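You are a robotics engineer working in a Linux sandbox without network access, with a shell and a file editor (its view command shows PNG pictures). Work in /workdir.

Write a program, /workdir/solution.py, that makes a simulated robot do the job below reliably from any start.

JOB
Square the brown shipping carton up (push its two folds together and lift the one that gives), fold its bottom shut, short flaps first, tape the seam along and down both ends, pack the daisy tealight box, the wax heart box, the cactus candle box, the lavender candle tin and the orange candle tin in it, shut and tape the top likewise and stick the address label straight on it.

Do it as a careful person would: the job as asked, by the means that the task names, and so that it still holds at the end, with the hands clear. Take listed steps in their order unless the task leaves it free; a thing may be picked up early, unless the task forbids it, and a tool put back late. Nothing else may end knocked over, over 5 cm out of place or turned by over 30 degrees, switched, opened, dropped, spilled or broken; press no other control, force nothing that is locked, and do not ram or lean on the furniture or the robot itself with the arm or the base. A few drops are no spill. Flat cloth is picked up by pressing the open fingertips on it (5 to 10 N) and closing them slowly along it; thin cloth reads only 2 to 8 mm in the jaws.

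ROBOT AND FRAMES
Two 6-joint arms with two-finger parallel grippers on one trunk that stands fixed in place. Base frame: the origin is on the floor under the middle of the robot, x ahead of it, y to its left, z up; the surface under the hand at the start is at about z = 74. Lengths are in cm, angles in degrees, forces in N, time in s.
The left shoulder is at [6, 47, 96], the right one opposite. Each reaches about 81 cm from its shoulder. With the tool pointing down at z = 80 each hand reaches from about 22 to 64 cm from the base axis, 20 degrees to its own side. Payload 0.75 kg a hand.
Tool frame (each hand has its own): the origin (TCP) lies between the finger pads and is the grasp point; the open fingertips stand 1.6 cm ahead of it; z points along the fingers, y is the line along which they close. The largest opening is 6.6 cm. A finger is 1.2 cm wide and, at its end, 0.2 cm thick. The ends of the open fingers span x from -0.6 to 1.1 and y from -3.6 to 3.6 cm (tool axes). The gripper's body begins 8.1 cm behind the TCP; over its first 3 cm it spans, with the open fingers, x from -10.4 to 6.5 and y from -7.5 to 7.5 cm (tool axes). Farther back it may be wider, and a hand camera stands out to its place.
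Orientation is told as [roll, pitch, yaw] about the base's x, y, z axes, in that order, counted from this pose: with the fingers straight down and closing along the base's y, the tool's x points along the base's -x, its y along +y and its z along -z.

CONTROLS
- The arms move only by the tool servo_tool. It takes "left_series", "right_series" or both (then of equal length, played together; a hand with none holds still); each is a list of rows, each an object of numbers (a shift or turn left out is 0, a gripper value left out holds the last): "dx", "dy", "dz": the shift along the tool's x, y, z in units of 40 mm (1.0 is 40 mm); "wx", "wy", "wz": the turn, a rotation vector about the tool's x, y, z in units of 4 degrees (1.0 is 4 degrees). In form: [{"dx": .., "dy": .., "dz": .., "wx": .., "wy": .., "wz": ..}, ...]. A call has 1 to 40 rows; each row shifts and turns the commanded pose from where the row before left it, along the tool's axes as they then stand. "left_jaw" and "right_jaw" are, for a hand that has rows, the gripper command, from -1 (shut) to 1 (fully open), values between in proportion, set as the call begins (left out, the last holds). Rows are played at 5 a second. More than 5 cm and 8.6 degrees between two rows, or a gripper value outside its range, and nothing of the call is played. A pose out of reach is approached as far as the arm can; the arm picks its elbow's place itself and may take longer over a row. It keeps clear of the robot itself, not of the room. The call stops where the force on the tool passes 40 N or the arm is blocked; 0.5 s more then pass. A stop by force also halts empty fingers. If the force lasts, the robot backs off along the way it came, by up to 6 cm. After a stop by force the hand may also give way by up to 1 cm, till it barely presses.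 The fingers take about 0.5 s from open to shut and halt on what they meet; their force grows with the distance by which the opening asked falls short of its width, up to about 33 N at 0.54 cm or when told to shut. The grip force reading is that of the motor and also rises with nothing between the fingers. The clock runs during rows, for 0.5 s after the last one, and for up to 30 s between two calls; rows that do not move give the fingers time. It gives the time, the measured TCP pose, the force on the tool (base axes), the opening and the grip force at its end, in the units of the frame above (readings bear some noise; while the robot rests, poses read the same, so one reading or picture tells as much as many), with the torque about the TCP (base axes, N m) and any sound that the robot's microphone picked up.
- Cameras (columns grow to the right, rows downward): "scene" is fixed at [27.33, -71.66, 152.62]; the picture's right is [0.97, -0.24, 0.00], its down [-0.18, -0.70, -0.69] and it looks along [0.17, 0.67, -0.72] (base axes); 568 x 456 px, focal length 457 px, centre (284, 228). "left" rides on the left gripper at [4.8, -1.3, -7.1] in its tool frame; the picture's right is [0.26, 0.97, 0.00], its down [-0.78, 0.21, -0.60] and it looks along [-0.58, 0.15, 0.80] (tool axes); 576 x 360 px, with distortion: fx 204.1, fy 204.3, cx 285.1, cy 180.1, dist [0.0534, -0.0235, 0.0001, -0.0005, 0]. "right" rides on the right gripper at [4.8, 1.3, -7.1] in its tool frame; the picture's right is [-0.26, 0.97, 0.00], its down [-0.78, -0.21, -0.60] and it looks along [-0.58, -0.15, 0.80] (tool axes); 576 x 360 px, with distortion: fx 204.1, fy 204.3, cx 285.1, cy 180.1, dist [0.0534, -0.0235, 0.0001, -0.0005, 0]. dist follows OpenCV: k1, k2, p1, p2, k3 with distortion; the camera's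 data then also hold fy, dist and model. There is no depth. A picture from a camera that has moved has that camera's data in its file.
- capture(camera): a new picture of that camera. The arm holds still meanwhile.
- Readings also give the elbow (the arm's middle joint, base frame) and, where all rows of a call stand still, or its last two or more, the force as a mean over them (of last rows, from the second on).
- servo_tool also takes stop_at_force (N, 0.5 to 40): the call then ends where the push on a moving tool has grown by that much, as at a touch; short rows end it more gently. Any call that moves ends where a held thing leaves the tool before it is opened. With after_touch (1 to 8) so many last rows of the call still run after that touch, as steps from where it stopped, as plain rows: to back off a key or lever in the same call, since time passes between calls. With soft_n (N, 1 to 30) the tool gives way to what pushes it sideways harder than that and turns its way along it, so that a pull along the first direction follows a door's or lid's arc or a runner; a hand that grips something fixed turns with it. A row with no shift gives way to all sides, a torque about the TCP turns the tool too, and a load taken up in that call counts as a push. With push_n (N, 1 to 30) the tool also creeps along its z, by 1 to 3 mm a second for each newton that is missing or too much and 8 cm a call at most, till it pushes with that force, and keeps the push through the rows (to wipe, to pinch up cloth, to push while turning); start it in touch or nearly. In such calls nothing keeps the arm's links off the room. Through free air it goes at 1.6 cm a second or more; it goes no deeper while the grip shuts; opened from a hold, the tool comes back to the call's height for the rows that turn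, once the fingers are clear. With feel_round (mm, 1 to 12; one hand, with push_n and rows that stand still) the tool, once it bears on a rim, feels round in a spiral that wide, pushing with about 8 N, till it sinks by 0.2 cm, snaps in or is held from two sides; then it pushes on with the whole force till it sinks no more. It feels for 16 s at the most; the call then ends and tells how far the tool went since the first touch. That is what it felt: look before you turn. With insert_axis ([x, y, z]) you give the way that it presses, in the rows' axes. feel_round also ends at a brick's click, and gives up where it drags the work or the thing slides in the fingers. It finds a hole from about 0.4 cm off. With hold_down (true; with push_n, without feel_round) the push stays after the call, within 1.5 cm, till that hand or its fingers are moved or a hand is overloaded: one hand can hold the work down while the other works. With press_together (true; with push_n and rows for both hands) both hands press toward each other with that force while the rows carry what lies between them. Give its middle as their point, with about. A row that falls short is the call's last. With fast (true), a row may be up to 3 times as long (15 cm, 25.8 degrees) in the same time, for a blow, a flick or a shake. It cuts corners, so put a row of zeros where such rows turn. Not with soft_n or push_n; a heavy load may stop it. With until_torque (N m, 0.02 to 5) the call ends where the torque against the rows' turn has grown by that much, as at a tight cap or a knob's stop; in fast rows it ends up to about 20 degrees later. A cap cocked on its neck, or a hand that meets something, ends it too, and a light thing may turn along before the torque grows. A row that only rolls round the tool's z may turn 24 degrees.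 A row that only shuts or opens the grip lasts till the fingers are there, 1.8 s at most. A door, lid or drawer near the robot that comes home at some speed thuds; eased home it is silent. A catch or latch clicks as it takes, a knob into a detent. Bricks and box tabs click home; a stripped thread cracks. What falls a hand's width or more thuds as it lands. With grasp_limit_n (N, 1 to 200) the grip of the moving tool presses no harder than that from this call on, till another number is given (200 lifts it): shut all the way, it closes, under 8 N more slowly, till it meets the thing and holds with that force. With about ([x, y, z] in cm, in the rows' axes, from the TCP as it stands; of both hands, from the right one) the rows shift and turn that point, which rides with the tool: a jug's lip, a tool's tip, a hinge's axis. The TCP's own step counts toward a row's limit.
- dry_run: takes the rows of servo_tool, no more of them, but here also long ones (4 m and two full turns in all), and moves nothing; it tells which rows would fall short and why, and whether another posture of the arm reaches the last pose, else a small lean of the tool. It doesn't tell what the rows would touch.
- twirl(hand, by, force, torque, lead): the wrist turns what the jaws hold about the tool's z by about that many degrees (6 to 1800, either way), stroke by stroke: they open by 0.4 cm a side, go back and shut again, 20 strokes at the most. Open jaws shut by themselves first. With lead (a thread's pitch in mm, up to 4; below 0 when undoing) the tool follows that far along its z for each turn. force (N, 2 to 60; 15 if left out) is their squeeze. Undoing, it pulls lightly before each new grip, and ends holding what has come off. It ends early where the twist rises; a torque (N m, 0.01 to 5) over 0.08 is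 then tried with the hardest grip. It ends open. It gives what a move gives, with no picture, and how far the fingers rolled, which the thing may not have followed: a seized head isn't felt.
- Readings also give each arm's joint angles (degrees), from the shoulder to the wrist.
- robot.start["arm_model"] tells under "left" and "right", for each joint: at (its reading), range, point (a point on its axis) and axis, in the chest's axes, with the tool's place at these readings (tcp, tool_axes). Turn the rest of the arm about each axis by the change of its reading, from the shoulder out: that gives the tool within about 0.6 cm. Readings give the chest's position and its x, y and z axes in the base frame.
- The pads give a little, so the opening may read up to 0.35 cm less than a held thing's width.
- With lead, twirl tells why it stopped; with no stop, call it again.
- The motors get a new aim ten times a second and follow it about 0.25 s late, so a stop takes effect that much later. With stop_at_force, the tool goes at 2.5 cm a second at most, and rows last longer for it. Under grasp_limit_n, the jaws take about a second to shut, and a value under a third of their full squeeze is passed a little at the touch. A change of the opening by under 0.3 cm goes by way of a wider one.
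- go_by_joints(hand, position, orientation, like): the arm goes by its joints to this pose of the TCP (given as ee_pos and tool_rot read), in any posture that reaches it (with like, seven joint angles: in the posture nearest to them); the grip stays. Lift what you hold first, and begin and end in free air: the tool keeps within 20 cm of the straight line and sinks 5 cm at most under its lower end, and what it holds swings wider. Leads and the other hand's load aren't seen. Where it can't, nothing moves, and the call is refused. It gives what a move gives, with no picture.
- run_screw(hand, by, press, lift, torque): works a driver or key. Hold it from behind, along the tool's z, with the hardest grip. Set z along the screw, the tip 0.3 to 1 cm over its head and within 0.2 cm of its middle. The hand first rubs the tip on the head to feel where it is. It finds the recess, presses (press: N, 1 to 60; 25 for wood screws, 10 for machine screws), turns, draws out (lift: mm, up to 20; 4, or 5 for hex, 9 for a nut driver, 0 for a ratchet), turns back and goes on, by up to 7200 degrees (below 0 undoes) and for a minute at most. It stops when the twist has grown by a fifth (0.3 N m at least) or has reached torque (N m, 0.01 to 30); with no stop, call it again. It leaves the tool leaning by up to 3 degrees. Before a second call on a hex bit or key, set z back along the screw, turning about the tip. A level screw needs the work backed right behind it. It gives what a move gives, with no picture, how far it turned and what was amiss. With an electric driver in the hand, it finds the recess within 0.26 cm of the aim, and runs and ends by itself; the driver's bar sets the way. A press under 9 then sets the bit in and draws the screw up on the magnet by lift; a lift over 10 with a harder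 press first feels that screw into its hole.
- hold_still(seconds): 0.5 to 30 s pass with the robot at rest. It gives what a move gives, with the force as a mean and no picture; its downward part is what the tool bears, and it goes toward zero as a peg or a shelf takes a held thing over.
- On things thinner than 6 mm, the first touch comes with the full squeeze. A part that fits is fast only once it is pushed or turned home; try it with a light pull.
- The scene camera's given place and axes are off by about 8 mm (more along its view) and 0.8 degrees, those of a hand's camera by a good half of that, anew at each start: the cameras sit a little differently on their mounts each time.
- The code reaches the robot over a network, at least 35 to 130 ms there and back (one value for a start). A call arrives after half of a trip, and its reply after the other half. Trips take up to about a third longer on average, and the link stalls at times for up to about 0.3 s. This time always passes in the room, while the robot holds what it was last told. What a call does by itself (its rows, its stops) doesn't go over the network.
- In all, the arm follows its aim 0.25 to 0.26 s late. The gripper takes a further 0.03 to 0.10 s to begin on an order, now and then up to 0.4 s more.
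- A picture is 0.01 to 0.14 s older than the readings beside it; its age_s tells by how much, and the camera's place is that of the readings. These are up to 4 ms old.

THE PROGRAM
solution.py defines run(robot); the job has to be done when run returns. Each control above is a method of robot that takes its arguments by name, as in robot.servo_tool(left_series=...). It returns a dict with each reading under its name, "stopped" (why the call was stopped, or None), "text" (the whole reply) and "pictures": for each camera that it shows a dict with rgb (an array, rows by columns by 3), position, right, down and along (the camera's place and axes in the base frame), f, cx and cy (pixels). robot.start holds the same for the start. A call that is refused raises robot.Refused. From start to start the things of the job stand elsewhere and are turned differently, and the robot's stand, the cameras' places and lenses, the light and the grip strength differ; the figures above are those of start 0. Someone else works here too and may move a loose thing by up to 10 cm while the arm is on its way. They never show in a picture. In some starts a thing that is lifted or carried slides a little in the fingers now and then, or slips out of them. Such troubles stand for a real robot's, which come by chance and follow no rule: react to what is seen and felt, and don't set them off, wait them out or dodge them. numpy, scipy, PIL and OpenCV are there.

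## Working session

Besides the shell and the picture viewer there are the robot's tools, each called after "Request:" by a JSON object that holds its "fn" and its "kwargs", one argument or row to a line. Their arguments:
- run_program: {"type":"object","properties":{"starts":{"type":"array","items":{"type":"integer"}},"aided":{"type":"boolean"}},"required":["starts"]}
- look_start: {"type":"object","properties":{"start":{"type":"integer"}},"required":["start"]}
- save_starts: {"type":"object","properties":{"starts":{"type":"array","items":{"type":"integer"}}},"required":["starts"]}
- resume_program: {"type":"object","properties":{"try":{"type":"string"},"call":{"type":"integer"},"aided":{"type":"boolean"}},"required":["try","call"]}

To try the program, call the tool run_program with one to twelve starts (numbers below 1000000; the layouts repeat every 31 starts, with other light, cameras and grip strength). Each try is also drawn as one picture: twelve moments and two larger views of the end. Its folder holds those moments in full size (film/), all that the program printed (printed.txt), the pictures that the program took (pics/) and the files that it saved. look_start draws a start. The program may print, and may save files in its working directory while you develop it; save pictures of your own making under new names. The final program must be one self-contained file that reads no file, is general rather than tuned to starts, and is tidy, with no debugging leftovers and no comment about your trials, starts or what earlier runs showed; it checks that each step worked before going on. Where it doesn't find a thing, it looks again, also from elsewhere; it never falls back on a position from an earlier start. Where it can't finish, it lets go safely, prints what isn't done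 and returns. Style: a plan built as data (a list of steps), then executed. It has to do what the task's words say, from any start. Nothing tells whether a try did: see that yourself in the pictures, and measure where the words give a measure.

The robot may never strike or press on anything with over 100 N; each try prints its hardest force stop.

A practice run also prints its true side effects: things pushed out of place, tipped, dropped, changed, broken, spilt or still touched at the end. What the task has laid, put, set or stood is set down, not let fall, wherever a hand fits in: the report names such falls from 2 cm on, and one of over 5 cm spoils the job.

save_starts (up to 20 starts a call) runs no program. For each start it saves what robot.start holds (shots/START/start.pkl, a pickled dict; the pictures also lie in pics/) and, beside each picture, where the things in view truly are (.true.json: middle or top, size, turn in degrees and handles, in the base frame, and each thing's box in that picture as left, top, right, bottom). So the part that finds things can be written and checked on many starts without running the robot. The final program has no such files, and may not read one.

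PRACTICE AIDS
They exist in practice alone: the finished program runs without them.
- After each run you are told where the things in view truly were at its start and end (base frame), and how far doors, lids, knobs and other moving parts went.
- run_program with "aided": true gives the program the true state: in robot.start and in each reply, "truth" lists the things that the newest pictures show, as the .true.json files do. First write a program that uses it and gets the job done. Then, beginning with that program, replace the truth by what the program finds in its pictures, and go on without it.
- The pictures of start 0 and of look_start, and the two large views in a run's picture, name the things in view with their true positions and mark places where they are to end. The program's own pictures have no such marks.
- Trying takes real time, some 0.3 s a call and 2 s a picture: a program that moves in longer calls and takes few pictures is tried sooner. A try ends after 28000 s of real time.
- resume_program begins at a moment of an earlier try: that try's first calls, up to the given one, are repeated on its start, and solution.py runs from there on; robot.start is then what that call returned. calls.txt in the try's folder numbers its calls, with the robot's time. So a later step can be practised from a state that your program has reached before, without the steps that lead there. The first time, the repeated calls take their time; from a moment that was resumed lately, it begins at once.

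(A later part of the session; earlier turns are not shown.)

```bash
cd /workdir; ls; cat dev/b; wc -l src/*.py; ls runs | tail -12
```

```text
dev
pics
runs
shots
solution.py
src
start0
tmp
#!/bin/bash
# dev/b [python statements...]  -> solution.py with harness
cd /workdir; cat src/*.py dev/harness.py > solution.py; for f in "$@"; do if [ -f "dev/$f" ]; then cat dev/$f; else echo "$f"; fi >> solution.py; done
python3 -m pyflakes solution.py 2>/dev/null | grep -v "imported but\|redefinition"; python3 -B -c "import solution"
   141 src/a_geometry.py
   124 src/b_arm.py
   274 src/c_motion.py
   176 src/d_things.py
   257 src/e_vision.py
   193 src/f_job.py
   406 src/g_carton.py
   250 src/h_tape.py
   323 src/i_goods.py
   140 src/j_plan.py
  2284 total
076_start2
076_start23
076_start9
077_start1
078_start34
078_start35
078_start36
078_start37
078_start38
078_start39
078_start41
078_start43
```

```bash
cd /workdir; cat src/j_plan.py; cat dev/harness.py
```

```text
# ---------------------------------------------------------------------------------------------------------------------
# The plan
# ---------------------------------------------------------------------------------------------------------------------

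@dataclass
class Step:
    what: str
    action: object
    arguments: tuple = ()
    back: int = 0  # how many of the steps before it have to be done again after a trouble


def clear_hands(job):
    job.rest(job.left, job.right)


PLAN = [
    Step("calibrate the arms on the flat carton", learn_arms),
    Step("find the things on the table", survey_table),
    Step("make room for the carton", make_room),
    Step("lay the flat carton within reach", slide_flat_carton, back=1),
    Step("square the carton up", square_up, back=2),
    Step("stand the carton bottom up", stand_bottom_up, back=3),
    Step("fold the bottom's short flaps", fold_short_flaps, (148,)),
    Step("fold the bottom's long flaps", fold_long_flaps),
    Step("tape the bottom", tape_seam, back=1),
    Step("put the tape gun back", return_gun),
    Step("check the bottom's tape", check_tape, back=3),
    Step("turn the carton upright", turn_upright),
    Step("open the top wide", open_wide),
    Step("pack the daisy tealight box", pack, (0, Berth((1.5, -2.8), (2.8, -2.8), (9.5, -3), -90, (17,)))),
    Step("pack the wax heart box", pack, (1, Berth((-1.5, -2.8), (-2.8, -2.8), (-9.5, -3), -90, (17,)))),
    Step("pack the cactus candle box", pack, (2, Berth((-1.5, -4.4), (-1.5, -5), (-1.5, -5), -90, (18,)))),
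    Step("pack the lavender candle tin", pack, (3, Berth((-1.6, 4.5), (-1.6, 5.1), (-1.6, 5.1), 90, (18,)))),
    Step("pack the orange candle tin", pack, (4, Berth((3.2, 0.6), (1.9, 0.5), (1.6, 0.7), 90, (7, 14)))),
    Step("bring the carton back to its working place", bring_to, (WORKING_PLACE,)),
    Step("fold the top's short flaps", fold_short_flaps, (141,)),
    Step("fold the top's long flaps", fold_long_flaps),
    Step("tape the top", tape_seam, back=1),
    Step("put the tape gun back", return_gun),
    Step("check the top's tape", check_tape, back=3),
    Step("take the address label", take_label),
    Step("lay the address label on the carton", lay_label, back=1),
    Step("press the address label on", press_label),
    Step("take the hands clear", clear_hands),
]


TRIES = 4
ESCAPES = unit(lattice((-1, 0, 1), (-1, 0, 1), (0.3, 1.2, 4)))


def part_hands(job):
    """If the carton is caught between the hands, ease them apart."""
    body = job.body
    if job.carton and not job.held and all(body.clearance(arm, arm.q[None], job.carton.blocks(), arm.opening)[0] < 1
                                           for arm in body.arms):
        apart = 2 * unit((job.left.pose.p - job.right.pose.p) * (1, 1, 0))
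        body.together({arm: arm.pose.shifted(-arm.sign * apart) for arm in body.arms}, speed=1.5)


def back_off(job, arm):
    """Take a hand out into free air, each time in the direction that gains the most room."""
    body, obstacles = job.body, job.obstacles()
    for _ in range(5):
        if body.clearance(arm, arm.q[None], obstacles, arm.opening)[0] > 2:
            break
        q, stretch = arm.solve(arm.pose.p + ESCAPES[:, None] * vec(1.5, 3, 4.5)[:, None], arm.pose.R)
        room = body.clearance(arm, q.reshape(-1, 6), obstacles, arm.opening).reshape(stretch.shape)
        beyond = (stretch > REACH - 0.1) | ((q < JOINT_LOW) | (q > JOINT_HIGH)).any(-1)
        merit = (np.minimum(room, 3) - 20 * beyond).mean(1) + ESCAPES[:, 2]
        body.move(arm, arm.pose.shifted(4.5 * ESCAPES[merit.argmax()]))
    body.anchor(arm)


def let_go(job, arm):
    """Set down what a hand holds, unless it has slipped out. The sticky label is kept."""
    thing = job.held.get(arm, job.label)
    if thing is job.label:
        return
    try:
        if job.body.width(arm) > 1:
            put_back(job, arm)
    finally:
        if job.body.width(arm) <= 1:
            thing.pose = level(*arm.pose.p[:2], TABLE + thing.height, thing.pose.yaw)
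            release(job, arm, arm.pose)


def take_stock(job):
    if job.calibrated:
        job.survey_carton()
        survey_table(job)


def attempt(job, what, action, *arguments):
    """Tells whether an action has worked."""
    try:
        action(job, *arguments)
    except (Trouble, job.body.robot.Refused) as trouble:
        print(f"Could not {what}: {trouble}.")
        dbg(job, ('trouble', trouble))
        return False
    return True


def recover(job):
    attempt(job, "let go of the carton", part_hands)
    job.carton = job.carton and job.carton.released()
    for action in (back_off, let_go):
        for arm in (job.right, job.left):
            attempt(job, f"free the {arm.name} hand", action, arm)
    attempt(job, "see how things stand", take_stock)


def execute(job, plan, index=0):
    """Carry out the steps; returns those that are not done."""
    troubles = [0] * len(plan)
    while index < len(plan) and max(troubles) < TRIES:
        step = plan[index]
        if attempt(job, step.what, step.action, *step.arguments):
            index += 1
            dbg(job, ('mark', index), False)
        else:
            troubles[index] += 1
            index -= step.back
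            recover(job)
    return plan[index:]


def run(robot):
    job = Job(robot)
    undone = execute(job, PLAN)
    if undone:
        for arm in list(job.held):
            attempt(job, f"set the {job.held[arm].name} down", put_back, arm)
        attempt(job, "take the hands clear", clear_hands)
        print("Not done: " + "; ".join(step.what for step in undone) + ".")
    else:
        print("The carton is packed, taped and labelled.")


# ======================= development harness =======================
from scipy.optimize import least_squares
import pickle, json, os, sys, time, traceback, types
np.set_printoptions(precision=2, suppress=True, linewidth=200)
RESUME=None; UNTIL=99; FROM=None; HOOK=None; STOP_ON_TROUBLE=False
def log(*a):
    with open('log.txt','a') as f: print(*a,file=f)
class Spy:
    def __init__(s,robot): s.r=robot; s.start=robot.start; s.n=0; s.T={}; s.Refused=robot.Refused; s.note(robot.start)
    def __getstate__(s): return {k:v for k,v in s.__dict__.items() if k not in('r','start','Refused')}
    def note(s,r):
        for t in r.get('truth') or []: s.T[t['name'].replace('brown shipping ','').replace('carton ','')]=dict(t,n=s.n)
        extra=[l[:250] for l in r.get('text','').split('\n') if l and not l.startswith(('left_','right_','clock','chest','left joints','right joints','truth','stops so far')) and l.replace('rip','').strip(' ,.')!='heard:']
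        if extra and 'clock' in r and extra!=['heard: snap'] and not r.get('stopped'): log('  TEXT',s.n,extra)
        with open('rec.pkl','ab') as f: pickle.dump((s.n,{k:v for k,v in r.items() if k not in('pictures','text','arm_model')}),f)
        return r
    def servo_tool(s,**k): s.n+=1; return s.note(dict(s.r.servo_tool(**k),sent=(s.n,k)))
    def hold_still(s,**k): s.n+=1; return s.note(s.r.hold_still(**k))
    def capture(s,camera):
        s.n+=1
        r=s.note(s.r.capture(camera=camera)); p=r['pictures'][camera]; cv2.imwrite(f'c{s.n:03d}_{camera[0]}.png',p['rgb'][...,::-1])
        json.dump({k:(v.tolist() if hasattr(v,'tolist') else v) for k,v in p.items() if k!='rgb'},open(f'c{s.n:03d}_{camera[0]}.json','w')); return r
class Pk(pickle.Pickler):
    def persistent_id(s,o): return o.__name__ if isinstance(o,(type,types.FunctionType)) and globals().get(o.__name__) is o and o.__module__==Pose.__module__ else None
class Un(pickle.Unpickler):
    def persistent_load(s,n): return globals()[n]
def mark(job,index):
    b=job.body; b.reading={k:v for k,v in b.reading.items() if k not in('pictures','truth')}
    with open(f'st{b.robot.n:03d}.pkl','wb') as f: Pk(f).dump((job,index))
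    log(f'== mark {b.robot.n} t={b.reading.get("clock")} cpu={time.process_time():.0f} next {index}: {PLAN[index].what if index<len(PLAN) else "END"}')
def restore(robot,run,n):
    job,index=Un(open(f'/workdir/runs/{run}/st{n:03d}.pkl','rb')).load(); job.body.robot.r=robot; job.body.robot.Refused=robot.Refused
    for old,new in zip((job.gun,job.feeder,*job.goods),(tape_gun(),label_feeder(),*goods())): old.parts,old.bulk=new.parts,new.bulk
    for k,v in dict(held={},calibrated=True,unexplored=[],label=address_label(),wanted=[t for t in (job.feeder,*job.goods) if t not in getattr(job,'packed',[])]).items(): job.__dict__.setdefault(k,v)
    job.gun.yaws=tape_gun().yaws
    return job,index
def tcarton(job):
    """truth in the frame of the believed carton"""
    T=job.body.robot.T; n=job.body.robot.n; o=''
    if job.carton and 'carton' in T and T['carton']['n']==n:
        t=T['carton']; c=vec(*t['centre']); w=min((job.carton.wall(i).p for i in(2,3)),key=lambda p:np.linalg.norm(p-c))
        o+=f" d={((c-w)@turn(Z,job.carton.pose.yaw)).round(1)} dyaw={wrap(t['yaw']-job.carton.pose.yaw,180):.0f} tilt {t['tilt']}"
    T={k:t for k,t in T.items() if t['n']==n}
    o+=''.join(f" {k[0]}W {T[k]['now']:.0f}" for k in('left wall','right wall') if k in T)
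    for e in('bottom','top'): o+=f' {e[0].upper()}:'+','.join(f"{T[f'{k} {e} flap']['now']:.0f}" if f'{k} {e} flap' in T else '?' for k in('left','right','front','back'))
    return o
def moved(job):
    t=job.body.robot.T.get('carton'); now=np.r_[t['centre'],t['yaw']/5]; last=getattr(job,'_last',now*0)
    if np.abs(now-last).max()<.45: return ''
    job._last=now; return tcarton(job).split(' tilt')[0]
def tgun(job,guess):
    t=job.body.robot.T.get('red tape gun')
    if not t or t['n']!=job.body.robot.n: return None
    c=vec(*t['centre']); h=vec(*t['handles'][0]); f=lambda x:from_rotvec(x)@guess.R
    x=least_squares(lambda x:np.r_[(f(x)@vec(9.33,1.78,0)-(c-h))/.05,(np.degrees(np.arccos(f(x)[2,2]))-t['tilt'])/.4*(t['tilt']>5),x*.05,(x@guess.R[:,0])*.7],np.zeros(3)).x
    return Pose(h,f(x))
def dbg(job,tag,picture=True):
    b=job.body; T=b.robot.T
    if picture: b.robot.capture(camera='scene')
    o=f'#{b.robot.n} '
    if isinstance(tag,str): log(o+tag+tcarton(job),'lag',*(b.lag(a).round(1) for a in b.arms))
    elif tag[0]=='mark': log('   state'+tcarton(job)+tthings(job)*(tag[1]==2)); mark(job,tag[1])
    elif tag[0]=='trouble':
        log(o+'!!TROUBLE',str(tag[1]).split(': the force on')[0],'/'.join(f.name for f in traceback.extract_tb(tag[1].__traceback__)[1:]),tcarton(job))
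        if STOP_ON_TROUBLE: raise KeyboardInterrupt
    elif tag[0]=='tape':
        g0=b.tool(job.right)@tag[1].inverse(); g=tgun(job,g0); P=job.carton.pose
        lean=lambda g:round(atan2(-g.R[:,0]@P.R[:,0],-g.R[2,0]))
        log(o+'tape',np.round(tag[2],1) if not isinstance(tag[2],str) else tag[2],'est',P.local(g0(ROLLER)).round(1),lean(g0),*(('true',P.local(g(ROLLER)).round(1),lean(g)) if g else ()),'rips',b.heard.count('rip'),'SNAP'*('snap' in b.heard),moved(job))
    elif tag[0]=='hang':
        tool=b.tool(job.right); g=tgun(job,tool@GUN_HANG.inverse())
        if g: d=GUN_HANG.inverse()@g.inverse()@tool; log(o+'hang',d.p.round(1),to_rotvec(d.R).round(),b.reading['right_finger_force'])
    elif tag[0]=='good':
        _,good,arm,what,lean=tag; t=T.get(good.name)
        if t and t['n']==b.robot.n:
            c=vec(*t['centre']); log(o+what,good.name[:6],arm.name[0],lean,'in tool',b.tool(arm).local(c).round(1),'in carton',job.carton.pose.local(c).round(1),'yaw',round(wrap(t['yaw']-job.carton.pose.yaw,180)),'tilt',t['tilt'],'w',b.width(arm),'lag',b.lag(arm).round(1),moved(job))
        else: log(o+what,good.name[:6],arm.name[0],lean,'unseen','w',b.width(arm),'lag',b.lag(arm).round(1))
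def tthings(job):
    T=job.body.robot.T; o=''
    for th,k in [(job.gun,'red tape gun'),(job.feeder,'address label')]+[(g,g.name) for g in job.goods]:
        if th.pose and k in T:
            t=T[k]; d=vec(*(t['handles'][0] if th is job.gun else t['centre']))-th.pose.p; dy=wrap(t['yaw']-th.pose.yaw,90)*(len(th.yaws)>1)
            if np.abs(d).max()>.35 or abs(dy)>3: o+=f' {th.name[:6]} {d.round(1)} {dy:.0f}'
    return o
def run(robot):
    t0=time.time(); globals()['print']=lambda *a,**k:__import__('builtins').print(*a,**k) if k else None
    try:
        if RESUME: job,first=restore(robot,*RESUME)
        else: job,first=Job(Spy(robot)),0
        if HOOK: HOOK(job)
        undone=execute(job,PLAN[:UNTIL],first if FROM is None else FROM)
        log('FAILED '+undone[0].what if undone else 'FINISHED')
    except KeyboardInterrupt: pass
    except Exception as e: log('ABORT',repr(e),[(f.name,f.line[:70]) for f in traceback.extract_tb(e.__traceback__)[-4:]])
    log('wall',round(time.time()-t0),'cpu',round(time.process_time()))
```

```bash
cd /workdir; dev/b TRIES=3; timeout 500 python3 dev/mock3.py 2 4 5 7 13 14 15 16 2>&1 | tail -20
```

```text
## 13 edge 27.0 carton [ 48. -22.] 83
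2 squaring place 1.7 [-9 -3] 16 
3 squaring place 1.7 [-9 -3] 16; slide 1.2; slide 1.5; squaring place 0.0 [0 0] 0 
4 ease 1.41; popped 6 [0 0 0] [0 0 0] 
done t 103.1 calls 25
## 14 edge 29.5 carton [ 50. -22.] 90
2 squaring place 1.0 [ 0 -3] 8; spot [34.5 22 76 ] 330 1.5 1.4; grasp left cactus [36 2] 1.5 0 
3 squaring place 1.0 [ 0 -3] 8; slide 1.5; slide 1.5; squaring place 0.0 [0 0] 0 
4 ease 0.56; popped 6 [0 0 0] [0 0 0] 
done t 111.5 calls 33
## 15 edge 24.75 carton [ 45. -17.] 90
2 squaring place 0.7 [0 0] 0; spot [31.25 22 75.9 ] 315 1.5 1.4; grasp left lavend [46 12] 1.4 10 
3 squaring place 0.0 [0 0] 0 
4 ease 0.95; popped 6 [0 0 0] [0 0 0] 
done t 87.0 calls 26
## 16 edge 24.5 carton [ 41. -19.] 78
2 squaring place 0.0 [0 0] 0 
3 squaring place 0.0 [0 0] 0 
4 ease 0.95; popped 6 [0 0 0] [0 0 0] 
done t 70.7 calls 17
```

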